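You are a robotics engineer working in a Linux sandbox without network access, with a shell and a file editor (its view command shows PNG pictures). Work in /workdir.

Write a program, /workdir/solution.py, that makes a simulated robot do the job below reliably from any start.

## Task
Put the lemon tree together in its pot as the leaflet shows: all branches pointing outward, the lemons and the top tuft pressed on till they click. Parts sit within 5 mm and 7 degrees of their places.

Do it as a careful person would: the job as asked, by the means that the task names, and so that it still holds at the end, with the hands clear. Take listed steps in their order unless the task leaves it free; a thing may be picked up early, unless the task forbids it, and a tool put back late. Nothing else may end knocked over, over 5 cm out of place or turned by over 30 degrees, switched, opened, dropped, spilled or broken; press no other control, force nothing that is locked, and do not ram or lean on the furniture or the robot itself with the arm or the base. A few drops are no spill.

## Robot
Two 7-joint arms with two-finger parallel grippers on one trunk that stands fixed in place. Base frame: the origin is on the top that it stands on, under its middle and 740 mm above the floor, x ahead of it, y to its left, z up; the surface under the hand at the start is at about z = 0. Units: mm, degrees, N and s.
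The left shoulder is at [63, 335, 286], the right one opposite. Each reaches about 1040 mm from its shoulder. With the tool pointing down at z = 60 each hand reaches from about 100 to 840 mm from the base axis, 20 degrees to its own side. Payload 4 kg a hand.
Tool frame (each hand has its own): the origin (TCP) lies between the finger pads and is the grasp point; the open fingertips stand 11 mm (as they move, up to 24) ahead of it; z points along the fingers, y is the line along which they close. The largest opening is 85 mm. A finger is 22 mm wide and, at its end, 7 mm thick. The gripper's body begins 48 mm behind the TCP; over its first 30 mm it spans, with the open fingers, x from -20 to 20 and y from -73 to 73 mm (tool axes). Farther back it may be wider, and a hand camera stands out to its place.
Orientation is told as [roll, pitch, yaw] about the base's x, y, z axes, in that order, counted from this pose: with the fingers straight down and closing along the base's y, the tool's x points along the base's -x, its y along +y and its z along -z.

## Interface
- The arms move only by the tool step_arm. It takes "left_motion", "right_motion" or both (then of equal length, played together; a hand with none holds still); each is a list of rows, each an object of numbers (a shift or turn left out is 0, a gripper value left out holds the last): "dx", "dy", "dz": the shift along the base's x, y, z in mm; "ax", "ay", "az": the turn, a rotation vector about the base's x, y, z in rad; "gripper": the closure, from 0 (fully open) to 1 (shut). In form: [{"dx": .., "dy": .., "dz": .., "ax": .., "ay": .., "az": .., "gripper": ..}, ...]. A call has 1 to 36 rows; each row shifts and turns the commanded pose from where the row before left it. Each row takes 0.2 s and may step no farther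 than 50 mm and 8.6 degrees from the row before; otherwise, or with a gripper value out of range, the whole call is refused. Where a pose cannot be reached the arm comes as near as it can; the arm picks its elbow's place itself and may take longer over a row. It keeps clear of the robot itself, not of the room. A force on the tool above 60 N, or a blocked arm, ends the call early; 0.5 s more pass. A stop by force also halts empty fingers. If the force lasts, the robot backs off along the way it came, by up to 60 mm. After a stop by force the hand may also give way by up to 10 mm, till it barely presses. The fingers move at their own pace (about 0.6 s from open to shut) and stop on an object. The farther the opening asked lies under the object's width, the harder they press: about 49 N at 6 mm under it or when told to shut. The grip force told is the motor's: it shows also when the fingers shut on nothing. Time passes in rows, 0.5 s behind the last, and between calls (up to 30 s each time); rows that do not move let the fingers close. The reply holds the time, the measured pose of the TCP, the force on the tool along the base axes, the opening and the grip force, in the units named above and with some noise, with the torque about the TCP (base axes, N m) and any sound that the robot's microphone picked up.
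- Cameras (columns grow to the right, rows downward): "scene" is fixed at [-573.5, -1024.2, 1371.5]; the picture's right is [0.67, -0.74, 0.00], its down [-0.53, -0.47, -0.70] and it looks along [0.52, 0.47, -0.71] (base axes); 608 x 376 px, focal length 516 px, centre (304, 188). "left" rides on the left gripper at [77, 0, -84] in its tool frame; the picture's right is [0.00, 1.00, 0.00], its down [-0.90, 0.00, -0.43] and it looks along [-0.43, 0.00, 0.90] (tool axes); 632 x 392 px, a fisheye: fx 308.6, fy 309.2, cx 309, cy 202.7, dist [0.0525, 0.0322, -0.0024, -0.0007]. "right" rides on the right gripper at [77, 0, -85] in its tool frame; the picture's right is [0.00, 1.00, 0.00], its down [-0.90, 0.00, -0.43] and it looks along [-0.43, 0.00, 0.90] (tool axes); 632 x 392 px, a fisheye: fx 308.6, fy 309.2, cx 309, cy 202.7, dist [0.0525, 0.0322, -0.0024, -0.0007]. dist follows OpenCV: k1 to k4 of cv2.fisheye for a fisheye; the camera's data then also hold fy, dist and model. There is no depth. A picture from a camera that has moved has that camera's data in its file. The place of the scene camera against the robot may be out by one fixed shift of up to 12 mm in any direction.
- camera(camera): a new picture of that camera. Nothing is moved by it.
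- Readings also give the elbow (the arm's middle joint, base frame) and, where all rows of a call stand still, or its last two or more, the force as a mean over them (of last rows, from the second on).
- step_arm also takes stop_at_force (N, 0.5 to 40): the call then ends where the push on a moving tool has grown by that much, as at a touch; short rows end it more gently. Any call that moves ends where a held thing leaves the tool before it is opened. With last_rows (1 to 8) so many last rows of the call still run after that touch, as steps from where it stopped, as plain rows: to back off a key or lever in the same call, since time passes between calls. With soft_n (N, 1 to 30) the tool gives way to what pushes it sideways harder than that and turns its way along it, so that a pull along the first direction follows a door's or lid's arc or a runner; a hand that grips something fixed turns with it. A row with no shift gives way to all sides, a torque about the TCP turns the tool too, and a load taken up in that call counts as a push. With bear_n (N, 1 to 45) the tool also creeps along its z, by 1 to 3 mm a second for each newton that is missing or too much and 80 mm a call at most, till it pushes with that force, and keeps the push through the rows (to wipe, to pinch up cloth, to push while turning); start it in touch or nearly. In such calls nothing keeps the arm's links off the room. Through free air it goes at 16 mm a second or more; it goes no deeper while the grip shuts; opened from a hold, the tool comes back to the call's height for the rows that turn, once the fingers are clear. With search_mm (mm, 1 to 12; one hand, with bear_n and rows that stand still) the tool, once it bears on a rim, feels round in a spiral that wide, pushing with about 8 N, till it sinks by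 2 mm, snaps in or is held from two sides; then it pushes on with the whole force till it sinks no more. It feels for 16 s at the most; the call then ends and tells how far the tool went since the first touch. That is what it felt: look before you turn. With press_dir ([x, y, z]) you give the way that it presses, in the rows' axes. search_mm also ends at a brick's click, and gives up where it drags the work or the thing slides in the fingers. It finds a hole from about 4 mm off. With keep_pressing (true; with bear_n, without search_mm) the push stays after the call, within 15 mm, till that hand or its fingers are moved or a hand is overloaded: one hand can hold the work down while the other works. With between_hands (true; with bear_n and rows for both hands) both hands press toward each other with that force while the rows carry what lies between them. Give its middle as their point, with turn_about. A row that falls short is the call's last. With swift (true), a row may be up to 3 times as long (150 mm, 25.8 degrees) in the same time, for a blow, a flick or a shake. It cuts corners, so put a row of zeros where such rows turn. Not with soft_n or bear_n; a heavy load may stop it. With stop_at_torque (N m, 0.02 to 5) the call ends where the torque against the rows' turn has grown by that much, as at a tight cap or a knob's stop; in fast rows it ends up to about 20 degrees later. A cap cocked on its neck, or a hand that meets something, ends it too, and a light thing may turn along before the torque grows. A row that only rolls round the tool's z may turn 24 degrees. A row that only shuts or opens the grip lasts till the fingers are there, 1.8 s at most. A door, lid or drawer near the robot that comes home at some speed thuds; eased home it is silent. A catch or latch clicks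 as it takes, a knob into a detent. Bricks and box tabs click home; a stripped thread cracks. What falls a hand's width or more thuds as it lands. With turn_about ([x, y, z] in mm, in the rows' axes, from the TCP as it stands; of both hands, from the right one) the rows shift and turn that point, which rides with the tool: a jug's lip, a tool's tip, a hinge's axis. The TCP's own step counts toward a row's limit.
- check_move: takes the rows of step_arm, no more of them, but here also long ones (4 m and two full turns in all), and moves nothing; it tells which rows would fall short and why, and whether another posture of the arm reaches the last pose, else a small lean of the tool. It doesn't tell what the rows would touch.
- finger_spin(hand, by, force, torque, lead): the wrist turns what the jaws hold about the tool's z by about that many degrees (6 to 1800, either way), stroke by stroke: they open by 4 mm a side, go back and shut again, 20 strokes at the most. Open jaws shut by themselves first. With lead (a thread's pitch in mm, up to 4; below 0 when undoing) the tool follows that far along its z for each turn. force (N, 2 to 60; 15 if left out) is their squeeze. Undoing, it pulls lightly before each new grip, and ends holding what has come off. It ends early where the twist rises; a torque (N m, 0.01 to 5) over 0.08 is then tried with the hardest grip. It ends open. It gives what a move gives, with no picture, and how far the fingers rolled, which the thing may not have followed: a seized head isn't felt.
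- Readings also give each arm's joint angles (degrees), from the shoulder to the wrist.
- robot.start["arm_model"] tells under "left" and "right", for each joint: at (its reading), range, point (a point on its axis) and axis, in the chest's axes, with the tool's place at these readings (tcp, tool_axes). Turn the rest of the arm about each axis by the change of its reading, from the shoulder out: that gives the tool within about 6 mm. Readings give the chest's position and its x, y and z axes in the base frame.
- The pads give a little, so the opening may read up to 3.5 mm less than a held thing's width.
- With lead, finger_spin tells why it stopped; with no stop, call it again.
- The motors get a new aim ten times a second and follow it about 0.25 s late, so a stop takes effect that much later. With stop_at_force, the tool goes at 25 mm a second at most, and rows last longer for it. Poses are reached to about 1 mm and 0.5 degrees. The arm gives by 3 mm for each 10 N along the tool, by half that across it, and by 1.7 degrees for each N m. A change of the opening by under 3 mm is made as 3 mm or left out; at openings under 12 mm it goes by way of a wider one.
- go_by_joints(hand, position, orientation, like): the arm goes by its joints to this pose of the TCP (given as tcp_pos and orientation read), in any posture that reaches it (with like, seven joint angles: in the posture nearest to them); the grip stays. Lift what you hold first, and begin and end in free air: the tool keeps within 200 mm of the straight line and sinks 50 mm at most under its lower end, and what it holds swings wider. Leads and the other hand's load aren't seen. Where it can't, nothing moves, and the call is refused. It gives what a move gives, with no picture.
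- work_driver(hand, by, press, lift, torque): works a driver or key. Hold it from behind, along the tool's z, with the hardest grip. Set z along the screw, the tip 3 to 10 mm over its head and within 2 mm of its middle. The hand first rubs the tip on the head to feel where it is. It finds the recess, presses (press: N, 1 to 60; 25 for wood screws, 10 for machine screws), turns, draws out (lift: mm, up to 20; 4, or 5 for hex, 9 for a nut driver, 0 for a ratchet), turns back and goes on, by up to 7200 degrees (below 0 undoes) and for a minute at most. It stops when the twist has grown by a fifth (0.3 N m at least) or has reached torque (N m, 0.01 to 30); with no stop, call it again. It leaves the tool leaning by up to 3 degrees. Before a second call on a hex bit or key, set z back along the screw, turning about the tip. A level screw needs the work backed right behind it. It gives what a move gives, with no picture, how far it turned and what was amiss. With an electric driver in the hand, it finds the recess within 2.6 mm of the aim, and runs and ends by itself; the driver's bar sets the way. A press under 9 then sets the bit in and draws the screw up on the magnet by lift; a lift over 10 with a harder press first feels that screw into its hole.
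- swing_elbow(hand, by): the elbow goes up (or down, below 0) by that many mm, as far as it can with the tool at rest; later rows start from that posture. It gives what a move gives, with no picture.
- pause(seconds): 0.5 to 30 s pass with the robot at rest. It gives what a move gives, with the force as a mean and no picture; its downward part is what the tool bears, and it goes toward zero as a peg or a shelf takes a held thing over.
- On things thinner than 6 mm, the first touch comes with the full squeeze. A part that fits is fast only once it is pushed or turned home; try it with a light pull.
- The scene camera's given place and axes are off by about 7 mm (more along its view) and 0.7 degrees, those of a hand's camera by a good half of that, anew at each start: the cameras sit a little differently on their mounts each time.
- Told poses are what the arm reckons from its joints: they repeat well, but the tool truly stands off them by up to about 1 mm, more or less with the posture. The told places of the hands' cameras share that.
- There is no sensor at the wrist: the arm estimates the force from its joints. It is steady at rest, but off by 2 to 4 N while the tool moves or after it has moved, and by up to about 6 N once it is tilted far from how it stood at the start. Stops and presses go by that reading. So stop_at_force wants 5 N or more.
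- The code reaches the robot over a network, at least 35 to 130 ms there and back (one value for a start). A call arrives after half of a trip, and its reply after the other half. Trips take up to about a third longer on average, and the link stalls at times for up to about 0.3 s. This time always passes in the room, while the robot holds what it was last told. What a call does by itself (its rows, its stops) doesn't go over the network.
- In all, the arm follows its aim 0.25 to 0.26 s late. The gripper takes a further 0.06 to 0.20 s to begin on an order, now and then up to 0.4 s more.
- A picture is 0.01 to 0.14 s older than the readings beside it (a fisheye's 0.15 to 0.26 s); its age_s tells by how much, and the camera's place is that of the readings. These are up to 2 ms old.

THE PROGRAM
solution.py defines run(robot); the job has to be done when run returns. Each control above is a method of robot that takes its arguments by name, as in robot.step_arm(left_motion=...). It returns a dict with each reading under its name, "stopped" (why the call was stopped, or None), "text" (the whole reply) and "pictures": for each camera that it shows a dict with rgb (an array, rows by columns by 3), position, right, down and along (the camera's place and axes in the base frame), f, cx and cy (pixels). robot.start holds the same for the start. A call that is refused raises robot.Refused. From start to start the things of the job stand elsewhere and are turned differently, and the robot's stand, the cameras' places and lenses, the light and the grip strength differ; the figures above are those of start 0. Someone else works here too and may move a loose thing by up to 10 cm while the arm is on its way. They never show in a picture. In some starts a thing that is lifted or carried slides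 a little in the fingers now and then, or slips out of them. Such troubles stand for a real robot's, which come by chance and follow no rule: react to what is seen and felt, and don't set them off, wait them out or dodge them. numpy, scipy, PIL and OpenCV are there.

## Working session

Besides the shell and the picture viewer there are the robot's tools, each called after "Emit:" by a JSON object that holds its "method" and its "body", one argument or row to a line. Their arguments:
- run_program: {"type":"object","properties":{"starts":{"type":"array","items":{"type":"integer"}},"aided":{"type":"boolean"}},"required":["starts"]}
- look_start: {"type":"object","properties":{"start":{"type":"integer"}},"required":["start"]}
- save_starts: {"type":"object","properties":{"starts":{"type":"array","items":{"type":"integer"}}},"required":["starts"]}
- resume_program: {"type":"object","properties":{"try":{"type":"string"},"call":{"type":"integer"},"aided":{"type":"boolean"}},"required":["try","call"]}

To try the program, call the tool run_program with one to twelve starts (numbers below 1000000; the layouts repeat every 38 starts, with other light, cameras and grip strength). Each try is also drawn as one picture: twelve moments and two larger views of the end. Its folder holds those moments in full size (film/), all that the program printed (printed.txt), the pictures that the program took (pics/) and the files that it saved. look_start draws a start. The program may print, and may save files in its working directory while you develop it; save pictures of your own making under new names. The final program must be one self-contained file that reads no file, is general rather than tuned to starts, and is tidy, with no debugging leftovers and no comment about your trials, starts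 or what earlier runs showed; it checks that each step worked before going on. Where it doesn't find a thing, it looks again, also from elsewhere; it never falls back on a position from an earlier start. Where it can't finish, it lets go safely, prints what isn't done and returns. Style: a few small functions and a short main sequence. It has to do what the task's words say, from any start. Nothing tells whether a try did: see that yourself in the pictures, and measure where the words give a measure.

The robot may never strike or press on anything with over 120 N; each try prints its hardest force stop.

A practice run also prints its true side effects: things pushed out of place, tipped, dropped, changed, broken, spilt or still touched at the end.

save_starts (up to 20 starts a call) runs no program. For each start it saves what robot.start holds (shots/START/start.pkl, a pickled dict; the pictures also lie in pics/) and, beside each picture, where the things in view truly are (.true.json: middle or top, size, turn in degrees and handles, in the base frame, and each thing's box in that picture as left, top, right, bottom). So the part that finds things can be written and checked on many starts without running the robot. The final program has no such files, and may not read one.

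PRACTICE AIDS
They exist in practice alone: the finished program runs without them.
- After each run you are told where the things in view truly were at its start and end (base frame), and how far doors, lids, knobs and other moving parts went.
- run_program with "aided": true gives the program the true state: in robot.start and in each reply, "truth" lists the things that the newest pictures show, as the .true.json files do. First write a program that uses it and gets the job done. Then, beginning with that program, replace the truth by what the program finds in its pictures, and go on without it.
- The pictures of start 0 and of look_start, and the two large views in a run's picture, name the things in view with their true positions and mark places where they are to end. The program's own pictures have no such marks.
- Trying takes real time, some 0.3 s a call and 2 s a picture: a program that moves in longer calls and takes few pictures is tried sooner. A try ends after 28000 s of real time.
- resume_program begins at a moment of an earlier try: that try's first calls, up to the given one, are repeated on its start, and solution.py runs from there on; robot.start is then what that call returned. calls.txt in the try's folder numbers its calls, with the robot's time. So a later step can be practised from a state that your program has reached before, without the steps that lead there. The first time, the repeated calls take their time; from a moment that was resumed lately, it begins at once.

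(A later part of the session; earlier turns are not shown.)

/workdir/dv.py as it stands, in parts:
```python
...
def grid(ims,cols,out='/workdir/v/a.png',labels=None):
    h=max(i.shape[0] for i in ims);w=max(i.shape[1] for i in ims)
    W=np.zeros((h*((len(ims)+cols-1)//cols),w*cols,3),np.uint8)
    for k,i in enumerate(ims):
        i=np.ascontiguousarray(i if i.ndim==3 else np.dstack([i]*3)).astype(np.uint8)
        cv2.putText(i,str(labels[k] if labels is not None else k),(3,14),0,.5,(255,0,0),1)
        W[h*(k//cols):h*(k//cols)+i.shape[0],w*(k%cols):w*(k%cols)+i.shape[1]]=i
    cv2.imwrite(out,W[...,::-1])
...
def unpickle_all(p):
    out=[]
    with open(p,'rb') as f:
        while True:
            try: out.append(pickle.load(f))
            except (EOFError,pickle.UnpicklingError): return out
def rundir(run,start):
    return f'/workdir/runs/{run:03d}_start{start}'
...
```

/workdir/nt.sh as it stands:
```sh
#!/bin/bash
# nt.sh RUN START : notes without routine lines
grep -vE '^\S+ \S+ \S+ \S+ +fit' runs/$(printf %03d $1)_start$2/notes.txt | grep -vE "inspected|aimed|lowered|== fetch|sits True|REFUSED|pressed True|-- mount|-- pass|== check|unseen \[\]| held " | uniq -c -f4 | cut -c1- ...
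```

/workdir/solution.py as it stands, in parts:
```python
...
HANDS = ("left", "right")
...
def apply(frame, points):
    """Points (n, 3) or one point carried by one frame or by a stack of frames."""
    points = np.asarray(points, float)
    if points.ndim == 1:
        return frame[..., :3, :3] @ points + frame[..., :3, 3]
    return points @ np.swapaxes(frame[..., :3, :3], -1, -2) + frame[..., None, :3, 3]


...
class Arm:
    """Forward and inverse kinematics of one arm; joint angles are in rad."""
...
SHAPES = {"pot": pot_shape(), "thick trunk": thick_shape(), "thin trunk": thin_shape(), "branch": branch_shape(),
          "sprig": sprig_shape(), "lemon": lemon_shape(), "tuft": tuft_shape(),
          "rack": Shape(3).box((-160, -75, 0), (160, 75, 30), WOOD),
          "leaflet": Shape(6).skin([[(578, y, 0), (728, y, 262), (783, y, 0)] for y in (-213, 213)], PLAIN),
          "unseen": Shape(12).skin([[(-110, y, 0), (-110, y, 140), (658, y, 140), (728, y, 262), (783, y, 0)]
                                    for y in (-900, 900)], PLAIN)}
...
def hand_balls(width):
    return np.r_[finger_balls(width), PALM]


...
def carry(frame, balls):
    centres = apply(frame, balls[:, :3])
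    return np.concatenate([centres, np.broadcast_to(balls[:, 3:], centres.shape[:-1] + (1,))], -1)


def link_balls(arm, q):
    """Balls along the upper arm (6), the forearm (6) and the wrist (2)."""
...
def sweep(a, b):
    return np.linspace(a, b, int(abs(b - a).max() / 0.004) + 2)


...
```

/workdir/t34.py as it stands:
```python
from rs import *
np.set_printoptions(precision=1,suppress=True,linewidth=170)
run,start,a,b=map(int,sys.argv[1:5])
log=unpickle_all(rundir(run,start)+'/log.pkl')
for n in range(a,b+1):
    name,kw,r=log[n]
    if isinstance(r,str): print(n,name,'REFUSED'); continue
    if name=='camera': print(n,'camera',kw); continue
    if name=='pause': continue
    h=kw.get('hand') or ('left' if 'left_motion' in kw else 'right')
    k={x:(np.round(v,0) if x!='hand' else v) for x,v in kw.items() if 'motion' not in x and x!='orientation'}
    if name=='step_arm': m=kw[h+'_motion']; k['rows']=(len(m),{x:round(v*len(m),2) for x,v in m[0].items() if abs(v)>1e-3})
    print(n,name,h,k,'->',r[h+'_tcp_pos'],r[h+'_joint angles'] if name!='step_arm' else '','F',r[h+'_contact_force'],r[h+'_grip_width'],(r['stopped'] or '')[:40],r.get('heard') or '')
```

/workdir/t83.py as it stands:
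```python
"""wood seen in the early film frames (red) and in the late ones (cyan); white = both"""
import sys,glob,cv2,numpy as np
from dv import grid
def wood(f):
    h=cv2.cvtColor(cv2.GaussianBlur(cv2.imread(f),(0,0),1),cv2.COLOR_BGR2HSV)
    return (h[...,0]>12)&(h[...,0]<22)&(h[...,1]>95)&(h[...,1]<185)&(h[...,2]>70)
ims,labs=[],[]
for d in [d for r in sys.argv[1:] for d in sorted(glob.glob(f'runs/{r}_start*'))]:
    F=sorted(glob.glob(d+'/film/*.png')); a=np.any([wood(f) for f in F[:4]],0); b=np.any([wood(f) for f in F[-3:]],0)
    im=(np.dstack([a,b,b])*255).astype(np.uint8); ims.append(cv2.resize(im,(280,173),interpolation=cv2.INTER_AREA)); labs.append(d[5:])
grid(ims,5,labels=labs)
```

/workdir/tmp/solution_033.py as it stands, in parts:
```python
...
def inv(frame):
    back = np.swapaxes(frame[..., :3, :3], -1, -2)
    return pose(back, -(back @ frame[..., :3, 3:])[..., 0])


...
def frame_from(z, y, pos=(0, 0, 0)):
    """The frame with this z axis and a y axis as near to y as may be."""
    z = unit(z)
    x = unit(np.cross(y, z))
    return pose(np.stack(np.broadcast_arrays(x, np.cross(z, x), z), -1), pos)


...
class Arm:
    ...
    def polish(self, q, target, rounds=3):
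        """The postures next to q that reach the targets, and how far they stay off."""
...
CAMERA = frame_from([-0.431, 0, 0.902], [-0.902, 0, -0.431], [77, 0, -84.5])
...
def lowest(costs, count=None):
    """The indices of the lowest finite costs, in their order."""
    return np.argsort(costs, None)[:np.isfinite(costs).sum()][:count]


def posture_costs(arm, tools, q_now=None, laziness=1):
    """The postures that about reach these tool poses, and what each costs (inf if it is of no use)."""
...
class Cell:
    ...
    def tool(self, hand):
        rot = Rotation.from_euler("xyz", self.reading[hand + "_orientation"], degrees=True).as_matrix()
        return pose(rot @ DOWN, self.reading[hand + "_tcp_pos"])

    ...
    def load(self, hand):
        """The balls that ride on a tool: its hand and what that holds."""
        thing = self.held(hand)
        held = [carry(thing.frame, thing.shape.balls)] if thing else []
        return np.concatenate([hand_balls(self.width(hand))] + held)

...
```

```bash
cd /workdir && export OMP_NUM_THREADS=1 OPENBLAS_NUM_THREADS=1; cp tmp/solution_033.py solution.py; ./nt.sh 35 191; ./nt.sh 35 198; cat > t90.py <<'EOF'
"""when the thin trunk truly moved while loose, and how near the moving arm came to it"""
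from rs import *
import sys
np.set_printoptions(precision=0,suppress=True,linewidth=170)
for start in (191,198):
    log=unpickle_all(rundir(35,start)+'/log.pkl')
    arms={h:Arm(log[0][2]['arm_model'][h],log[0][2]['chest position']) for h in HANDS}
    ST=unpickle_all(rundir(35,start)+'/states.pkl'); row=next(r for r in ST[0]['rows'] if r['kind']=='thin trunk')
    tree=cKDTree(apply(row['frame'],SHAPES['thin trunk'].points))
    last=None; prev=log[0][2]; moves=[]
    for n,(name,args,r) in enumerate(l[:3] for l in log):
        if not isinstance(r,dict): continue
        if name in('go_by_joints','step_arm'):
            h=args.get('hand') or ('left' if 'left_motion' in args else 'right')
            a,b=(np.radians(x[h+'_joint angles']) for x in (prev,r)); L,tool=link_balls(arms[h],sweep(a,b))
            B=np.concatenate([L,carry(tool,hand_balls(float(np.clip(prev[h+'_grip_width'],0,85))))],-2)
            moves.append((n,name[:4],h,round(float((tree.query(B[...,:3])[0]-B[...,3]).min())),r[h+'_contact_force']))
        if 'left_tcp_pos' in r: prev=r
        t=[t for t in (r.get('truth') or []) if t['name']=='thin trunk']
        if t:
            c=np.array(t[0]['centre'])
            if last is not None and np.linalg.norm(c-last[1])>3:
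                print(start,'between calls',last[0],n,last[1],'->',c); print('  least gaps',[m for m in moves if m[0]>last[0]-3][-8:]); break
            last=n,c
EOF
python3 t90.py
```

```text
      1 [130 t=216 r=236 c=51] shut in [('thin trunk', array([191., -96.,  21.]))]
      1 [148 t=260 r=274 c=57] -- put down left
      1 [949 t=1712 r=1992 c=284]   SEARCH ['the right tool went since the first touch: [1.4, -1.4, 0.0]']
      1 [958 t=1722 r=2014 c=286] Trying again: the sprig did not go in.
      1 [1069 t=1900 r=2235 c=316] The tree is put together.
      1 [652 t=1158 r=1267 c=197] Trying again: the thin trunk is not where it was.
      1 [652 t=1158 r=1267 c=197] -- search near thin trunk [ 257. -586.   22.]
      1 [1125 t=2110 r=2425 c=418] The tree is put together.
191 between calls 145 146 [193. -97.  21.] -> [193. -97.  76.]
  least gaps [(143, 'step', 'left', 14, [-1.7, -1.1, 0.9]), (144, 'step', 'left', 7, [-0.9, -1.0, 1.1]), (145, 'step', 'left', 7, [-1.4, -1.5, 1.1]), (146, 'step', 'left', -2, [0.1, -0.7, -0.5])]
198 between calls 96 97 [ 254. -587.   21.] -> [ 254. -601.   21.]
  least gaps [(94, 'step', 'right', 97, [-0.6, -0.2, -0.9]), (95, 'step', 'right', 96, [-0.8, -0.2, -0.9]), (96, 'step', 'right', 100, [0.3, 0.0, -3.4])]
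```

```bash
cd /workdir && export OMP_NUM_THREADS=1 OPENBLAS_NUM_THREADS=1; python3 - <<'EOF'
from rs import *
np.set_printoptions(precision=0,suppress=True,linewidth=170)
log=unpickle_all(rundir(35,198)+'/log.pkl'); last=None
for n,(name,args,r) in enumerate(l[:3] for l in log[:660]):
    if not isinstance(r,dict): continue
    T={t['name']:t for t in (r.get('truth') or [])}
    if 'thin trunk' in T:
        c=np.array(T['thin trunk']['centre'])
        if last is None or np.linalg.norm(c-last)>1: print(n,name,c,T['thin trunk'].get('yaw',T['thin trunk'].get('turn')),'| thick',T.get('thick trunk',{}).get('centre'),'| tcp',r.get('right_tcp_pos'),r.get('left_tcp_pos'))
        last=c
EOF
python3 t34.py 35 198 90 100 | cut -c1-190; ./nt.sh 35 198 >/dev/null; grep -n "held" runs/035_start198/notes.txt | head -2
```

```text
0 start [ 254. -587.   21.] -94.0 | thick [383.0, -471.0, 18.0] | tcp [476.9, -260.9, 302.6] [438.3, 139.7, 329.2]
97 pause [ 254. -601.   21.] -92.0 | thick [382.0, -471.0, 73.0] | tcp [428.1, -490.9, 93.9] [361.1, -408.4, 135.7]
90 go_by_joints right {'hand': 'right', 'position': array([ 435., -500.,   96.]), 'like': array([-31.,  44.,   0.,  87.,  -9.,  72.,  21.])} -> [435.0, -500.2, 96.3] [-30.5, 44.4, 1.3, 87.3,
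92 camera {'camera': 'right'}
93 step_arm right {'stop_at_force': np.int64(10), 'rows': (7, {'dx': 0.08, 'dy': -0.22, 'dz': -30.53})} -> [435.1, -500.3, 65.8]  F [0.3, 0.7, 0.3] 64.0  
94 step_arm right {'stop_at_force': np.int64(10), 'rows': (6, {'dx': -7.38, 'dy': 9.82, 'dz': -26.77})} -> [428.3, -490.1, 38.8]  F [-0.6, -0.2, -0.9] 64.4  
95 step_arm right {'rows': (1, {'gripper': 1.0})} -> [428.0, -490.2, 38.7]  F [-0.8, -0.2, -0.9] 47.6  
96 step_arm right {'stop_at_force': np.int64(25), 'rows': (11, {'dz': 55.0})} -> [428.1, -491.0, 94.2]  F [0.3, 0.0, -3.4] 47.6  
98 camera {'camera': 'right'}
99 go_by_joints left {'hand': 'left', 'position': array([501.,  71., 462.]), 'like': array([41.,  3., -0., 87., 22., 58., 22.])} -> [500.7, 72.0, 461.8] [38.3, 3.4, -3.1, 86.6, 22.1, 58.3, 2
100 go_by_joints left {'hand': 'left', 'position': array([206., 364., 449.]), 'like': array([ 20., -49.,  18., 110.,   3.,  84.,   1.])} -> [205.3, 364.2, 448.9] [19.0, -49.2, 17.9, 110.6, 2
9:[95 t=164 r=158 c=35]  held right cost 3.8 w 47.5->47.6 tool tilt 25 skew 0 grip 40.3
25:[155 t=285 r=295 c=57]  held right cost 0.0 w 11.2->11.2 tool tilt 6 skew 0 grip 41.0
```

```bash
cd /workdir; cat > solution.py <<'EOF'
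def run(robot):
    s = robot.start
    print({k: s[k] for k in ("t", "left_joint angles", "right_joint angles", "left_grip_width", "left_contact_force", "left_tcp_pos")})
EOF
sed -n '609,614p' runs/033_start191/calls.txt
```

```text
609 1070.3 s pause
610 1070.5 s camera
611 1075.5 s go_by_joints
612 1077.7 s go_by_joints
613 1078.8 s pause
614 1078.9 s camera
```

Emit:
{"method": "resume_program", "body": {
  "try": "033_start191",
  "call": 611
}}

```text
start 191: the program ran to its end; ended at 1065 s after 0 calls; force stops 0; side effects: none; picture: runs/036_start191/film.png
truly, at the start (base frame, mm): painted pot middle [309.0, -52.0, 40.0], turned 22.0 degrees; thick trunk middle [252.0, -566.0, 17.0], turned -115.0 degrees; thin trunk middle [193.0, -96.0, 21.0], turned -108.0 degrees; long branch middle [127.0, 186.0, 20.0], turned -124.0 degrees; blossom sprig middle [259.0, -404.0, 20.0], turned -86.0 degrees; long branch middle [337.0, 243.0, 37.0], turned 90.0 degrees; blossom sprig middle [177.0, -268.0, 20.0], turned -26.0 degrees; long branch middle [423.0, 243.0, 37.0], turned 90.0 degrees; blossom sprig middle [520.0, -429.0, 45.0], turned -95.0 degrees; long branch middle [509.0, 243.0, 37.0], turned 90.0 degrees; blossom sprig middle [437.0, -608.0, 20.0], turned -9.0 degrees; imitation lemon middle [251.0, 90.0, 61.0], turned -90.0 degrees; imitation lemon middle [337.0, 90.0, 61.0], turned -90.0 degrees; imitation lemon middle [423.0, 90.0, 61.0], turned -90.0 degrees; imitation lemon middle [509.0, 90.0, 61.0], turned -90.0 degrees; leaf tuft middle [599.0, -291.0, 72.0], turned -95.0 degrees
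truly, at the end (base frame, mm): painted pot middle [308.0, -52.0, 40.0], turned 22.0 degrees; thick trunk middle [308.0, -52.0, 96.0], turned -158.0 degrees; thin trunk middle [193.0, -96.0, 21.0], turned -108.0 degrees; long branch middle [279.0, 20.0, 158.0], turned 112.0 degrees; blossom sprig middle [259.0, -404.0, 20.0], turned -86.0 degrees; long branch middle [424.0, -207.0, 28.0], turned 131.0 degrees; blossom sprig middle [177.0, -268.0, 20.0], turned -26.0 degrees; long branch middle [236.0, -79.0, 158.0], turned -158.0 degrees; blossom sprig middle [520.0, -429.0, 45.0], turned -95.0 degrees; long branch middle [536.0, 4.0, 20.0], turned -121.0 degrees; blossom sprig middle [437.0, -608.0, 20.0], turned -9.0 degrees; imitation lemon middle [481.0, 1.0, 22.0], turned 178.0 degrees; imitation lemon middle [345.0, -156.0, 22.0], turned -161.0 degrees; imitation lemon middle [224.0, -82.0, 204.0], turned -144.0 degrees; imitation lemon middle [273.0, 32.0, 205.0], turned 112.0 degrees; leaf tuft middle [599.0, -291.0, 72.0], turned -95.0 degrees
{'t': 1064.7, 'left_joint angles': [78.8, 41.3, -46.7, 77.6, 41.5, 83.3, 131.8], 'right_joint angles': [-20.5, -10.1, 1.3, 91.1, 0.3, 98.9, 52.0], 'left_grip_width': 85.3, 'left_contact_force': [-1.2, -1.0, 0.8], 'left_tcp_pos': [13.9, -173.4, 220.1]}
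```

```bash
cd /workdir && export OMP_NUM_THREADS=1 OPENBLAS_NUM_THREADS=1; cp tmp/solution_033.py solution.py; python3 - <<'EOF'
from rs import *
import json
np.set_printoptions(precision=0,suppress=True,linewidth=170)
first=unpickle_all(rundir(35,191)+'/log.pkl')[0][2]; arm=Arm(first['arm_model']['left'],first['chest position'])
row=next(r for r in unpickle_all(rundir(35,191)+'/states.pkl')[0]['rows'] if r['kind']=='thin trunk')
tree=cKDTree(apply(row['frame'],SHAPES['thin trunk'].points))
B=np.radians([78.8, 41.3, -46.7, 77.6, 41.5, 83.3, 131.8])
for f in ('661','665'):
    j=json.load(open(f'runs/033_start191/pics/{f}_left.json')); tool=frame_from(j['along'],j['down'],j['position'])@inv(CAMERA)
    q,c=posture_costs(arm,tool[None]); out=[]
    for p in q[0][lowest(c[0],12)]:
        p=arm.polish(p,tool,4)[0]; L,T=link_balls(arm,sweep(p,B)); A=np.concatenate([L,carry(T,hand_balls(85))],-2)
        g=(tree.query(A[...,:3])[0]-A[...,3]).min(-1); out.append((round(float(np.degrees(abs(p-B).max()))),round(float(g[0])),round(float(g.min()))))
    print(f,'tcp',tool[:3,3],'(joint change, gap at the view, least gap on the way)',sorted(out))
EOF
```

```text
661 tcp [ 117. -121.  113.] (joint change, gap at the view, least gap on the way) [(15, 78, 78), (24, 78, 78), (26, 78, 78), (47, 78, 78), (67, 78, 78), (177, 78, 78), (185, 78, 78), (188, 78, 78), (188, 78, 78), (191, 78, 78), (201, 78, 78), (286, 78, -1)]
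665 tcp [ 129. -127.   72.] (joint change, gap at the view, least gap on the way) [(20, 40, 40), (28, 40, 40), (29, 40, 40), (47, 40, 40), (170, 40, 40), (173, 40, 40), (182, 40, 40), (183, 40, 40), (192, 40, 40), (195, 40, 40), (276, 40, -1), (288, 40, 21)]
```

```bash
cd /workdir && cmp solution.py tmp/solution_033.py && echo "plain build in place"
```

```text
plain build in place
```

Emit:
{"method": "run_program", "body": {
  "starts": [204,205,206,207,208,209,210,211,212,213,214,215]
}}

```text
start 204: the program ran to its end; ended at 1886 s after 1027 calls; force stops 0; side effects: none; picture: runs/037_start204/film.png
truly, at the start (base frame, mm): painted pot middle [462.0, -53.0, 40.0], turned -158.0 degrees; thick trunk middle [204.0, -207.0, 17.0], turned 71.0 degrees; thin trunk middle [175.0, -382.0, 21.0], turned 154.0 degrees; long branch middle [253.0, -57.0, 20.0], turned -104.0 degrees; blossom sprig middle [406.0, -503.0, 20.0], turned -31.0 degrees; long branch middle [265.0, 266.0, 37.0], turned 103.0 degrees; blossom sprig middle [381.0, -314.0, 36.0], turned -57.0 degrees; long branch middle [348.0, 285.0, 37.0], turned 103.0 degrees; blossom sprig middle [707.0, -294.0, 20.0], turned 132.0 degrees; long branch middle [432.0, 305.0, 37.0], turned 103.0 degrees; blossom sprig middle [594.0, -176.0, 20.0], turned 88.0 degrees; imitation lemon middle [216.0, 98.0, 61.0], turned -77.0 degrees; imitation lemon middle [300.0, 117.0, 61.0], turned -77.0 degrees; imitation lemon middle [383.0, 137.0, 61.0], turned -77.0 degrees; imitation lemon middle [467.0, 156.0, 61.0], turned -77.0 degrees; leaf tuft middle [490.0, -345.0, 72.0], turned -90.0 degrees
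truly, at the end (base frame, mm): painted pot middle [462.0, -53.0, 40.0], turned -158.0 degrees; thick trunk middle [463.0, -53.0, 96.0], turned 22.0 degrees; thin trunk middle [463.0, -53.0, 198.0], turned 112.0 degrees; long branch middle [393.0, -82.0, 159.0], turned -158.0 degrees; blossom sprig middle [517.0, -76.0, 235.0], turned -23.0 degrees; long branch middle [533.0, -25.0, 159.0], turned 22.0 degrees; blossom sprig middle [408.0, -30.0, 235.0], turned 157.0 degrees; long branch middle [434.0, 17.0, 159.0], turned 112.0 degrees; blossom sprig middle [440.0, -108.0, 235.0], turned -113.0 degrees; long branch middle [491.0, -123.0, 159.0], turned -68.0 degrees; blossom sprig middle [486.0, 2.0, 235.0], turned 67.0 degrees; imitation lemon middle [381.0, -87.0, 205.0], turned 164.0 degrees; imitation lemon middle [429.0, 29.0, 205.0], turned -92.0 degrees; imitation lemon middle [544.0, -20.0, 205.0], turned 39.0 degrees; imitation lemon middle [496.0, -135.0, 205.0], turned 26.0 degrees; leaf tuft middle [463.0, -48.0, 292.0], turned -98.0 degrees
The tree is put together.

start 205: the program ran to its end; ended at 1857 s after 1058 calls; force stops 0; side effects: none; picture: runs/037_start205/film.png
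truly, at the start (base frame, mm): painted pot middle [480.0, -190.0, 40.0], turned -16.0 degrees; thick trunk middle [274.0, -128.0, 17.0], turned 174.0 degrees; thin trunk middle [284.0, -591.0, 21.0], turned 107.0 degrees; long branch middle [86.0, 171.0, 20.0], turned 73.0 degrees; blossom sprig middle [222.0, -541.0, 27.0], turned 17.0 degrees; long branch middle [402.0, -24.0, 20.0], turned -27.0 degrees; blossom sprig middle [336.0, -487.0, 45.0], turned -90.0 degrees; long branch middle [249.0, 316.0, 20.0], turned -34.0 degrees; blossom sprig middle [256.0, -248.0, 20.0], turned -180.0 degrees; long branch middle [509.0, 243.0, 37.0], turned 90.0 degrees; blossom sprig middle [361.0, -517.0, 18.0], turned -144.0 degrees; imitation lemon middle [251.0, 90.0, 61.0], turned -90.0 degrees; imitation lemon middle [337.0, 90.0, 61.0], turned -90.0 degrees; imitation lemon middle [423.0, 90.0, 61.0], turned -90.0 degrees; imitation lemon middle [509.0, 90.0, 61.0], turned -90.0 degrees; leaf tuft middle [489.0, -342.0, 72.0], turned -90.0 degrees
truly, at the end (base frame, mm): painted pot middle [480.0, -190.0, 40.0], turned -16.0 degrees; thick trunk middle [480.0, -190.0, 96.0], turned 164.0 degrees; thin trunk middle [481.0, -189.0, 198.0], turned -16.0 degrees; long branch middle [502.0, -117.0, 159.0], turned 74.0 degrees; blossom sprig middle [452.0, -137.0, 235.0], turned 119.0 degrees; long branch middle [408.0, -168.0, 159.0], turned 164.0 degrees; blossom sprig middle [509.0, -242.0, 235.0], turned -61.0 degrees; long branch middle [553.0, -211.0, 159.0], turned -16.0 degrees; blossom sprig middle [428.0, -218.0, 235.0], turned -151.0 degrees; long branch middle [459.0, -262.0, 159.0], turned -106.0 degrees; blossom sprig middle [533.0, -161.0, 235.0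], turned 29.0 degrees; imitation lemon middle [456.0, -274.0, 205.0], turned 100.0 degrees; imitation lemon middle [505.0, -105.0, 205.0], turned -139.0 degrees; imitation lemon middle [565.0, -214.0, 205.0], turned 147.0 degrees; imitation lemon middle [396.0, -165.0, 205.0], turned -42.0 degrees; leaf tuft middle [486.0, -188.0, 292.0], turned -166.0 degrees
The tree is put together.

start 206: the program ran to its end; ended at 2190 s after 1217 calls; force stops 0; side effects: none; picture: runs/037_start206/film.png
truly, at the start (base frame, mm): painted pot middle [329.0, -35.0, 40.0], turned -99.0 degrees; thick trunk middle [207.0, 40.0, 17.0], turned 70.0 degrees; thin trunk middle [460.0, -96.0, 21.0], turned 5.0 degrees; long branch middle [12.0, 161.0, 20.0], turned -25.0 degrees; blossom sprig middle [316.0, -374.0, 37.0], turned 84.0 degrees; long branch middle [290.0, 293.0, 37.0], turned 92.0 degrees; blossom sprig middle [388.0, -477.0, 20.0], turned 175.0 degrees; long branch middle [376.0, 296.0, 37.0], turned 92.0 degrees; blossom sprig middle [457.0, -182.0, 20.0], turned -174.0 degrees; long branch middle [462.0, 299.0, 37.0], turned 92.0 degrees; blossom sprig middle [151.0, -474.0, 20.0], turned -172.0 degrees; imitation lemon middle [209.0, 138.0, 61.0], turned -88.0 degrees; imitation lemon middle [295.0, 141.0, 61.0], turned -88.0 degrees; imitation lemon middle [381.0, 144.0, 61.0], turned -88.0 degrees; imitation lemon middle [467.0, 147.0, 61.0], turned -88.0 degrees; leaf tuft middle [440.0, -295.0, 72.0], turned -90.0 degrees
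truly, at the end (base frame, mm): painted pot middle [329.0, -35.0, 40.0], turned -99.0 degrees; thick trunk middle [329.0, -35.0, 96.0], turned -99.0 degrees; thin trunk middle [329.0, -35.0, 198.0], turned 81.0 degrees; long branch middle [317.0, -110.0, 159.0], turned -99.0 degrees; blossom sprig middle [364.0, -83.0, 235.0], turned -54.0 degrees; long branch middle [404.0, -46.0, 159.0], turned -9.0 degrees; blossom sprig middle [377.0, 1.0, 235.0], turned 36.0 degrees; long branch middle [254.0, -23.0, 159.0], turned 171.0 degrees; blossom sprig middle [281.0, -70.0, 235.0], turned -144.0 degrees; long branch middle [341.0, 40.0, 159.0], turned 81.0 degrees; blossom sprig middle [294.0, 14.0, 235.0], turned 126.0 degrees; imitation lemon middle [242.0, -21.0, 205.0], turned 95.0 degrees; imitation lemon middle [343.0, 52.0, 205.0], turned -145.0 degrees; imitation lemon middle [416.0, -48.0, 205.0], turned -89.0 degrees; imitation lemon middle [315.0, -122.0, 205.0], turned 119.0 degrees; leaf tuft middle [331.0, -39.0, 292.0], turned 113.0 degrees
Trying again: the branch did not go in.
Trying again: the branch has slid in the fingers.
Trying again: the hands have no room on the branch.
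Trying again: the hands have no room on the branch.
Trying again: the hands have no room on the branch.
Trying again: the hands have no room on the branch.
Trying again: the sprig has slid in the fingers.
Trying again: the sprig has slid in the fingers.
The tree is put together.

start 207: the program ran to its end; ended at 1878 s after 1009 calls; force stops 0; side effects: none; picture: runs/037_start207/film.png
truly, at the start (base frame, mm): painted pot middle [436.0, 92.0, 40.0], turned 110.0 degrees; thick trunk middle [573.0, 19.0, 17.0], turned -11.0 degrees; thin trunk middle [436.0, -374.0, 21.0], turned -140.0 degrees; long branch middle [250.0, 454.0, 37.0], turned 91.0 degrees; blossom sprig middle [181.0, -23.0, 20.0], turned 149.0 degrees; long branch middle [336.0, 456.0, 37.0], turned 91.0 degrees; blossom sprig middle [121.0, -180.0, 20.0], turned 136.0 degrees; long branch middle [174.0, 171.0, 20.0], turned -95.0 degrees; blossom sprig middle [322.0, -51.0, 20.0], turned -174.0 degrees; long branch middle [468.0, 495.0, 20.0], turned 17.0 degrees; blossom sprig middle [392.0, -236.0, 37.0], turned 53.0 degrees; imitation lemon middle [254.0, 302.0, 61.0], turned -89.0 degrees; imitation lemon middle [340.0, 304.0, 61.0], turned -89.0 degrees; imitation lemon middle [425.0, 306.0, 61.0], turned -89.0 degrees; imitation lemon middle [511.0, 308.0, 61.0], turned -89.0 degrees; leaf tuft middle [490.0, -145.0, 72.0], turned -90.0 degrees
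truly, at the end (base frame, mm): painted pot middle [436.0, 92.0, 40.0], turned 110.0 degrees; thick trunk middle [436.0, 93.0, 96.0], turned -160.0 degrees; thin trunk middle [436.0, 93.0, 198.0], turned 110.0 degrees; long branch middle [507.0, 118.0, 159.0], turned 20.0 degrees; blossom sprig middle [490.0, 67.0, 235.0], turned -25.0 degrees; long branch middle [365.0, 67.0, 159.0], turned -160.0 degrees; blossom sprig middle [382.0, 118.0, 235.0], turned 155.0 degrees; long branch middle [410.0, 164.0, 159.0], turned 110.0 degrees; blossom sprig middle [411.0, 39.0, 235.0], turned -115.0 degrees; long branch middle [462.0, 21.0, 159.0], turned -70.0 degrees; blossom sprig middle [461.0, 147.0, 235.0], turned 65.0 degrees; imitation lemon middle [353.0, 62.0, 205.0], turned 167.0 degrees; imitation lemon middle [466.0, 10.0, 205.0], turned 57.0 degrees; imitation lemon middle [406.0, 175.0, 205.0], turned 162.0 degrees; imitation lemon middle [519.0, 122.0, 205.0], turned -7.0 degrees; leaf tuft middle [434.0, 97.0, 292.0], turned -69.0 degrees
The tree is put together.

start 208: the program ran to its end; ended at 1832 s after 1007 calls; force stops 0; side effects: none; picture: runs/037_start208/film.png
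truly, at the start (base frame, mm): painted pot middle [339.0, 254.0, 40.0], turned -67.0 degrees; thick trunk middle [359.0, -250.0, 17.0], turned -156.0 degrees; thin trunk middle [228.0, 30.0, 20.0], turned 89.0 degrees; long branch middle [181.0, 596.0, 37.0], turned 87.0 degrees; blossom sprig middle [152.0, -133.0, 20.0], turned 106.0 degrees; long branch middle [267.0, 591.0, 37.0], turned 87.0 degrees; blossom sprig middle [112.0, 184.0, 20.0], turned 17.0 degrees; long branch middle [353.0, 586.0, 37.0], turned 87.0 degrees; blossom sprig middle [469.0, -141.0, 20.0], turned -11.0 degrees; long branch middle [439.0, 581.0, 37.0], turned 87.0 degrees; blossom sprig middle [599.0, 200.0, 20.0], turned -179.0 degrees; imitation lemon middle [172.0, 444.0, 61.0], turned -93.0 degrees; imitation lemon middle [258.0, 439.0, 61.0], turned -93.0 degrees; imitation lemon middle [344.0, 434.0, 61.0], turned -93.0 degrees; imitation lemon middle [430.0, 429.0, 61.0], turned -93.0 degrees; leaf tuft middle [578.0, 68.0, 72.0], turned -97.0 degrees
truly, at the end (base frame, mm): painted pot middle [339.0, 254.0, 40.0], turned -67.0 degrees; thick trunk middle [339.0, 254.0, 96.0], turned -157.0 degrees; thin trunk middle [339.0, 255.0, 198.0], turned 113.0 degrees; long branch middle [309.0, 324.0, 159.0], turned 113.0 degrees; blossom sprig middle [394.0, 232.0, 235.0], turned -22.0 degrees; long branch middle [369.0, 185.0, 159.0], turned -67.0 degrees; blossom sprig middle [361.0, 310.0, 235.0], turned 68.0 degrees; long branch middle [408.0, 284.0, 159.0], turned 23.0 degrees; blossom sprig middle [283.0, 276.0, 235.0], turned 158.0 degrees; long branch middle [269.0, 225.0, 159.0], turned -157.0 degrees; blossom sprig middle [317.0, 199.0, 235.0], turned -112.0 degrees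; imitation lemon middle [304.0, 335.0, 205.0], turned -95.0 degrees; imitation lemon middle [258.0, 220.0, 205.0], turned -97.0 degrees; imitation lemon middle [420.0, 289.0, 205.0], turned 57.0 degrees; imitation lemon middle [373.0, 173.0, 205.0], turned -167.0 degrees; leaf tuft middle [337.0, 260.0, 292.0], turned -67.0 degrees
The tree is put together.

start 209: the program ran to its end; ended at 1977 s after 1082 calls; force stops 0; side effects: none; picture: runs/037_start209/film.png
truly, at the start (base frame, mm): painted pot middle [385.0, 132.0, 40.0], turned 1.0 degrees; thick trunk middle [502.0, 197.0, 17.0], turned 14.0 degrees; thin trunk middle [592.0, -119.0, 21.0], turned 149.0 degrees; long branch middle [134.0, 170.0, 20.0], turned -106.0 degrees; blossom sprig middle [104.0, -188.0, 20.0], turned 5.0 degrees; long branch middle [198.0, 649.0, 20.0], turned 23.0 degrees; blossom sprig middle [285.0, -211.0, 20.0], turned -16.0 degrees; long branch middle [405.0, 483.0, 37.0], turned 99.0 degrees; blossom sprig middle [315.0, 13.0, 18.0], turned -19.0 degrees; long branch middle [490.0, 496.0, 37.0], turned 99.0 degrees; blossom sprig middle [513.0, 58.0, 20.0], turned 21.0 degrees; imitation lemon middle [259.0, 306.0, 61.0], turned -81.0 degrees; imitation lemon middle [344.0, 319.0, 61.0], turned -81.0 degrees; imitation lemon middle [429.0, 332.0, 61.0], turned -81.0 degrees; imitation lemon middle [514.0, 345.0, 61.0], turned -81.0 degrees; leaf tuft middle [490.0, -45.0, 72.0], turned -90.0 degrees
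truly, at the end (base frame, mm): painted pot middle [385.0, 132.0, 40.0], turned 0.0 degrees; thick trunk middle [385.0, 132.0, 96.0], turned 1.0 degrees; thin trunk middle [386.0, 132.0, 198.0], turned -179.0 degrees; long branch middle [461.0, 133.0, 159.0], turned 1.0 degrees; blossom sprig middle [344.0, 90.0, 235.0], turned -134.0 degrees; long branch middle [385.0, 208.0, 159.0], turned 91.0 degrees; blossom sprig middle [343.0, 174.0, 235.0], turned 136.0 degrees; long branch middle [310.0, 132.0, 159.0], turned -179.0 degrees; blossom sprig middle [428.0, 91.0, 235.0], turned -44.0 degrees; long branch middle [386.0, 56.0, 159.0], turned -89.0 degrees; blossom sprig middle [427.0, 174.0, 235.0], turned 46.0 degrees; imitation lemon middle [384.0, 220.0, 205.0], turned -164.0 degrees; imitation lemon middle [297.0, 131.0, 205.0], turned 112.0 degrees; imitation lemon middle [386.0, 44.0, 205.0], turned -114.0 degrees; imitation lemon middle [474.0, 133.0, 205.0], turned 107.0 degrees; leaf tuft middle [381.0, 135.0, 292.0], turned -29.0 degrees
The tree is put together.

start 210: the program ran to its end; ended at 1839 s after 1009 calls; force stops 0; side effects: none; picture: runs/037_start210/film.png
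truly, at the start (base frame, mm): painted pot middle [362.0, -87.0, 40.0], turned -152.0 degrees; thick trunk middle [575.0, -239.0, 17.0], turned -74.0 degrees; thin trunk middle [496.0, -145.0, 21.0], turned 109.0 degrees; long branch middle [105.0, 193.0, 20.0], turned -149.0 degrees; blossom sprig middle [89.0, -462.0, 20.0], turned -104.0 degrees; long branch middle [334.0, 222.0, 37.0], turned 88.0 degrees; blossom sprig middle [156.0, -244.0, 20.0], turned 22.0 degrees; long branch middle [420.0, 218.0, 37.0], turned 88.0 degrees; blossom sprig middle [481.0, -541.0, 20.0], turned -169.0 degrees; long branch middle [506.0, 215.0, 37.0], turned 88.0 degrees; blossom sprig middle [588.0, -501.0, 37.0], turned 116.0 degrees; imitation lemon middle [243.0, 72.0, 61.0], turned -92.0 degrees; imitation lemon middle [329.0, 69.0, 61.0], turned -92.0 degrees; imitation lemon middle [414.0, 66.0, 61.0], turned -92.0 degrees; imitation lemon middle [500.0, 63.0, 61.0], turned -92.0 degrees; leaf tuft middle [563.0, -374.0, 72.0], turned -93.0 degrees
truly, at the end (base frame, mm): painted pot middle [362.0, -87.0, 40.0], turned -152.0 degrees; thick trunk middle [362.0, -87.0, 96.0], turned -62.0 degrees; thin trunk middle [362.0, -87.0, 198.0], turned 28.0 degrees; long branch middle [397.0, -154.0, 159.0], turned -62.0 degrees; blossom sprig middle [305.0, -69.0, 235.0], turned 163.0 degrees; long branch middle [327.0, -20.0, 159.0], turned 118.0 degrees; blossom sprig middle [379.0, -30.0, 235.0], turned 73.0 degrees; long branch middle [295.0, -122.0, 159.0], turned -152.0 degrees; blossom sprig middle [344.0, -143.0, 235.0], turned -107.0 degrees; long branch middle [429.0, -51.0, 159.0], turned 28.0 degrees; blossom sprig middle [419.0, -104.0, 235.0], turned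 -17.0 degrees; imitation lemon middle [321.0, -8.0, 205.0], turned 114.0 degrees; imitation lemon middle [284.0, -128.0, 205.0], turned 105.0 degrees; imitation lemon middle [440.0, -45.0, 205.0], turned 37.0 degrees; imitation lemon middle [403.0, -165.0, 205.0], turned -134.0 degrees; leaf tuft middle [362.0, -81.0, 292.0], turned -92.0 degrees
The tree is put together.

start 211: the program ran to its end; ended at 1790 s after 1011 calls; force stops 0; side effects: none; picture: runs/037_start211/film.png
truly, at the start (base frame, mm): painted pot middle [219.0, -87.0, 40.0], turned 150.0 degrees; thick trunk middle [474.0, -266.0, 17.0], turned -101.0 degrees; thin trunk middle [217.0, -256.0, 21.0], turned 99.0 degrees; long branch middle [412.0, -103.0, 20.0], turned -66.0 degrees; blossom sprig middle [119.0, -470.0, 20.0], turned 62.0 degrees; long branch middle [264.0, 281.0, 37.0], turned 93.0 degrees; blossom sprig middle [293.0, -385.0, 37.0], turned -97.0 degrees; long branch middle [350.0, 286.0, 37.0], turned 93.0 degrees; blossom sprig middle [590.0, -151.0, 20.0], turned 80.0 degrees; long branch middle [436.0, 291.0, 37.0], turned 93.0 degrees; blossom sprig middle [518.0, -487.0, 18.0], turned 171.0 degrees; imitation lemon middle [187.0, 124.0, 61.0], turned -87.0 degrees; imitation lemon middle [273.0, 129.0, 61.0], turned -87.0 degrees; imitation lemon middle [359.0, 134.0, 61.0], turned -87.0 degrees; imitation lemon middle [444.0, 139.0, 61.0], turned -87.0 degrees; leaf tuft middle [438.0, -362.0, 72.0], turned -81.0 degrees
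truly, at the end (base frame, mm): painted pot middle [219.0, -87.0, 40.0], turned 150.0 degrees; thick trunk middle [219.0, -87.0, 96.0], turned -31.0 degrees; thin trunk middle [219.0, -87.0, 198.0], turned 149.0 degrees; long branch middle [181.0, -152.0, 159.0], turned -121.0 degrees; blossom sprig middle [204.0, -29.0, 235.0], turned 104.0 degrees; long branch middle [284.0, -126.0, 159.0], turned -31.0 degrees; blossom sprig middle [233.0, -145.0, 235.0], turned -76.0 degrees; long branch middle [258.0, -22.0, 159.0], turned 59.0 degrees; blossom sprig middle [162.0, -102.0, 235.0], turned -166.0 degrees; long branch middle [154.0, -48.0, 159.0], turned 149.0 degrees; blossom sprig middle [277.0, -73.0, 235.0], turned 14.0 degrees; imitation lemon middle [264.0, -11.0, 205.0], turned -87.0 degrees; imitation lemon middle [174.0, -163.0, 205.0], turned 36.0 degrees; imitation lemon middle [295.0, -132.0, 205.0], turned -120.0 degrees; imitation lemon middle [144.0, -42.0, 205.0], turned -94.0 degrees; leaf tuft middle [219.0, -82.0, 292.0], turned -91.0 degrees
The tree is put together.

start 212: the program ran to its end; ended at 1943 s after 1056 calls; force stops 0; side effects: none; picture: runs/037_start212/film.png
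truly, at the start (base frame, mm): painted pot middle [405.0, -196.0, 40.0], turned -10.0 degrees; thick trunk middle [185.0, -518.0, 32.0], turned -116.0 degrees; thin trunk middle [385.0, -351.0, 21.0], turned -96.0 degrees; long branch middle [104.0, 187.0, 20.0], turned -5.0 degrees; blossom sprig middle [281.0, -693.0, 20.0], turned 48.0 degrees; long branch middle [368.0, 183.0, 20.0], turned -118.0 degrees; blossom sprig middle [653.0, -492.0, 20.0], turned -68.0 degrees; long branch middle [229.0, -250.0, 20.0], turned -103.0 degrees; blossom sprig middle [533.0, -668.0, 20.0], turned 146.0 degrees; long branch middle [512.0, 94.0, 37.0], turned 88.0 degrees; blossom sprig middle [475.0, -327.0, 20.0], turned 11.0 degrees; imitation lemon middle [247.0, -47.0, 61.0], turned -92.0 degrees; imitation lemon middle [333.0, -51.0, 61.0], turned -92.0 degrees; imitation lemon middle [419.0, -54.0, 61.0], turned -92.0 degrees; imitation lemon middle [505.0, -58.0, 61.0], turned -92.0 degrees; leaf tuft middle [489.0, -456.0, 72.0], turned -92.0 degrees
truly, at the end (base frame, mm): painted pot middle [405.0, -197.0, 40.0], turned -10.0 degrees; thick trunk middle [404.0, -196.0, 96.0], turned -100.0 degrees; thin trunk middle [404.0, -196.0, 198.0], turned -100.0 degrees; long branch middle [330.0, -183.0, 159.0], turned 170.0 degrees; blossom sprig middle [438.0, -245.0, 235.0], turned -55.0 degrees; long branch middle [391.0, -271.0, 159.0], turned -100.0 degrees; blossom sprig middle [453.0, -162.0, 235.0], turned 35.0 degrees; long branch middle [479.0, -210.0, 159.0], turned -10.0 degrees; blossom sprig middle [356.0, -230.0, 235.0], turned -145.0 degrees; long branch middle [418.0, -122.0, 159.0], turned 80.0 degrees; blossom sprig middle [370.0, -147.0,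 235.0], turned 125.0 degrees; imitation lemon middle [420.0, -109.0, 205.0], turned 42.0 degrees; imitation lemon middle [389.0, -283.0, 205.0], turned -61.0 degrees; imitation lemon middle [491.0, -212.0, 205.0], turned 37.0 degrees; imitation lemon middle [317.0, -181.0, 205.0], turned -15.0 degrees; leaf tuft middle [405.0, -191.0, 292.0], turned -100.0 degrees
Trying again: the sprig has slid in the fingers.
Trying again: the sprig has slid in the fingers.
The tree is put together.

start 213: the program ran to its end; ended at 1840 s after 1016 calls; force stops 0; side effects: none; picture: runs/037_start213/film.png
truly, at the start (base frame, mm): painted pot middle [479.0, -46.0, 40.0], turned 172.0 degrees; thick trunk middle [333.0, -14.0, 17.0], turned 55.0 degrees; thin trunk middle [175.0, -382.0, 21.0], turned -28.0 degrees; long branch middle [174.0, -130.0, 20.0], turned -126.0 degrees; blossom sprig middle [334.0, -580.0, 20.0], turned -175.0 degrees; long branch middle [95.0, 176.0, 20.0], turned -126.0 degrees; blossom sprig middle [333.0, -180.0, 20.0], turned -46.0 degrees; long branch middle [265.0, 322.0, 20.0], turned 64.0 degrees; blossom sprig middle [675.0, -221.0, 20.0], turned 113.0 degrees; long branch middle [495.0, 265.0, 37.0], turned 95.0 degrees; blossom sprig middle [494.0, -550.0, 20.0], turned -52.0 degrees; imitation lemon middle [250.0, 93.0, 61.0], turned -85.0 degrees; imitation lemon middle [335.0, 100.0, 61.0], turned -85.0 degrees; imitation lemon middle [421.0, 106.0, 61.0], turned -85.0 degrees; imitation lemon middle [507.0, 113.0, 61.0], turned -85.0 degrees; leaf tuft middle [490.0, -345.0, 72.0], turned -90.0 degrees
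truly, at the end (base frame, mm): painted pot middle [479.0, -46.0, 40.0], turned 172.0 degrees; thick trunk middle [479.0, -46.0, 96.0], turned 172.0 degrees; thin trunk middle [479.0, -46.0, 198.0], turned 172.0 degrees; long branch middle [469.0, -121.0, 159.0], turned -98.0 degrees; blossom sprig middle [527.0, -10.0, 235.0], turned 37.0 degrees; long branch middle [554.0, -56.0, 159.0], turned -8.0 degrees; blossom sprig middle [432.0, -81.0, 235.0], turned -143.0 degrees; long branch middle [489.0, 29.0, 159.0], turned 82.0 degrees; blossom sprig middle [443.0, 1.0, 235.0], turned 127.0 degrees; long branch middle [404.0, -35.0, 159.0], turned 172.0 degrees; blossom sprig middle [515.0, -93.0, 235.0], turned -53.0 degrees; imitation lemon middle [491.0, 42.0, 205.0], turned 39.0 degrees; imitation lemon middle [392.0, -34.0, 205.0], turned 4.0 degrees; imitation lemon middle [566.0, -58.0, 205.0], turned -63.0 degrees; imitation lemon middle [467.0, -133.0, 205.0], turned 16.0 degrees; leaf tuft middle [482.0, -42.0, 292.0], turned -128.0 degrees
The tree is put together.

start 214: the program ran to its end; ended at 2213 s after 1202 calls; force stops 0; side effects: none; picture: runs/037_start214/film.png
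truly, at the start (base frame, mm): painted pot middle [368.0, -119.0, 40.0], turned -76.0 degrees; thick trunk middle [375.0, -301.0, 17.0], turned -106.0 degrees; thin trunk middle [627.0, -267.0, 21.0], turned 15.0 degrees; long branch middle [168.0, -98.0, 20.0], turned -48.0 degrees; blossom sprig middle [318.0, -552.0, 20.0], turned -83.0 degrees; long branch middle [139.0, 168.0, 20.0], turned 61.0 degrees; blossom sprig middle [194.0, -238.0, 20.0], turned -104.0 degrees; long branch middle [357.0, 319.0, 20.0], turned -134.0 degrees; blossom sprig middle [475.0, -481.0, 37.0], turned 73.0 degrees; long branch middle [510.0, 225.0, 37.0], turned 89.0 degrees; blossom sprig middle [633.0, -443.0, 18.0], turned 106.0 degrees; imitation lemon middle [250.0, 76.0, 61.0], turned -91.0 degrees; imitation lemon middle [336.0, 75.0, 61.0], turned -91.0 degrees; imitation lemon middle [422.0, 74.0, 61.0], turned -91.0 degrees; imitation lemon middle [508.0, 72.0, 61.0], turned -91.0 degrees; leaf tuft middle [564.0, -357.0, 72.0], turned -89.0 degrees
truly, at the end (base frame, mm): painted pot middle [368.0, -119.0, 40.0], turned -76.0 degrees; thick trunk middle [368.0, -119.0, 96.0], turned -76.0 degrees; thin trunk middle [368.0, -119.0, 198.0], turned -166.0 degrees; long branch middle [442.0, -100.0, 159.0], turned 14.0 degrees; blossom sprig middle [399.0, -68.0, 235.0], turned 59.0 degrees; long branch middle [350.0, -45.0, 159.0], turned 104.0 degrees; blossom sprig middle [317.0, -88.0, 235.0], turned 149.0 degrees; long branch middle [295.0, -137.0, 159.0], turned -166.0 degrees; blossom sprig middle [419.0, -150.0, 235.0], turned -31.0 degrees; long branch middle [387.0, -192.0, 159.0], turned -76.0 degrees; blossom sprig middle [338.0, -170.0, 235.0], turned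 -121.0 degrees; imitation lemon middle [454.0, -97.0, 205.0], turned -160.0 degrees; imitation lemon middle [390.0, -204.0, 205.0], turned -27.0 degrees; imitation lemon middle [283.0, -140.0, 205.0], turned 7.0 degrees; imitation lemon middle [347.0, -33.0, 205.0], turned 26.0 degrees; leaf tuft middle [369.0, -124.0, 292.0], turned 104.0 degrees
Trying again: the sprig did not go in.
Trying again: the sprig did not go in.
Trying again: the sprig did not go in.
The tree is put together.

start 215: the program ran to its end; ended at 2147 s after 1151 calls; force stops 0; side effects: none; picture: runs/037_start215/film.png
truly, at the start (base frame, mm): painted pot middle [453.0, 199.0, 40.0], turned 15.0 degrees; thick trunk middle [188.0, -206.0, 17.0], turned -99.0 degrees; thin trunk middle [140.0, 32.0, 21.0], turned -117.0 degrees; long branch middle [242.0, 586.0, 37.0], turned 70.0 degrees; blossom sprig middle [76.0, -76.0, 27.0], turned -118.0 degrees; long branch middle [323.0, 556.0, 37.0], turned 70.0 degrees; blossom sprig middle [158.0, 207.0, 20.0], turned 111.0 degrees; long branch middle [403.0, 526.0, 37.0], turned 70.0 degrees; blossom sprig middle [568.0, -1.0, 20.0], turned -36.0 degrees; long branch middle [484.0, 496.0, 37.0], turned 70.0 degrees; blossom sprig middle [308.0, -239.0, 27.0], turned -175.0 degrees; imitation lemon middle [189.0, 444.0, 61.0], turned -110.0 degrees; imitation lemon middle [269.0, 413.0, 61.0], turned -110.0 degrees; imitation lemon middle [350.0, 383.0, 61.0], turned -110.0 degrees; imitation lemon middle [430.0, 353.0, 61.0], turned -110.0 degrees; leaf tuft middle [436.0, -10.0, 72.0], turned -83.0 degrees
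truly, at the end (base frame, mm): painted pot middle [453.0, 199.0, 40.0], turned 15.0 degrees; thick trunk middle [453.0, 199.0, 96.0], turned -165.0 degrees; thin trunk middle [454.0, 199.0, 198.0], turned -75.0 degrees; long branch middle [527.0, 218.0, 159.0], turned 15.0 degrees; blossom sprig middle [484.0, 251.0, 235.0], turned 60.0 degrees; long branch middle [380.0, 180.0, 159.0], turned -165.0 degrees; blossom sprig middle [505.0, 169.0, 235.0], turned -30.0 degrees; long branch middle [472.0, 126.0, 159.0], turned -75.0 degrees; blossom sprig middle [423.0, 148.0, 235.0], turned -120.0 degrees; long branch middle [435.0, 272.0, 159.0], turned 105.0 degrees; blossom sprig middle [402.0, 229.0, 235.0], turned 150.0 degrees; imitation lemon middle [539.0, 221.0, 205.0], turned -176.0 degrees; imitation lemon middle [368.0, 177.0, 205.0], turned -11.0 degrees; imitation lemon middle [431.0, 284.0, 205.0], turned 174.0 degrees; imitation lemon middle [475.0, 113.0, 205.0], turned 110.0 degrees; leaf tuft middle [457.0, 203.0, 292.0], turned -135.0 degrees
Trying again: no clear way for the right arm.
The tree is put together.
```

```bash
cd /workdir; cmp solution.py tmp/solution_033.py && cmp solution.py runs/037_start215/solution.py && echo "final = tested"; for r in 033 034 037; do cat runs/${r}_start*/printed.txt; done | sed -E 's/the (thick trunk|thin trunk|branch|lemon|sprig|tuft)/the PART/; s/(left|right) arm/arm/' | sort | uniq -c | sort -rn; grep -c "slipped out" runs/03[347]_start*/printed.txt | grep -v ":0"; grep -l "Trying" runs/03[347]_start*/printed.txt | wc -l; python3 t83.py 037 && cp v/a.png v/boards37.png && python3 - <<'EOF'
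import cv2,glob
from dv import grid
D=sorted(glob.glob('runs/034_start*')+glob.glob('runs/037_start*'))
grid([cv2.resize(cv2.imread(sorted(glob.glob(d+'/film/*.png'))[-1])[...,::-1],(260,161),interpolation=cv2.INTER_AREA) for d in D],6,labels=[d[-3:] for d in D])
EOF
```

```text
final = tested
     36 The tree is put together.
      9 Trying again: the PART has slid in the fingers.
      8 Trying again: the PART did not go in.
      5 Trying again: the hands have no room on the PART.
      5 Trying again: the PART slipped out.
      4 Trying again: the PART is not where it was.
      3 Trying again: no clear way for the arm.
      1 Trying again: the pot is not where it was.
      1 Trying again: the PART has shifted.
      1 Trying again: the PART does not show between the fingers.
runs/033_start180/printed.txt:1
runs/034_start192/printed.txt:1
runs/034_start202/printed.txt:3
14
```

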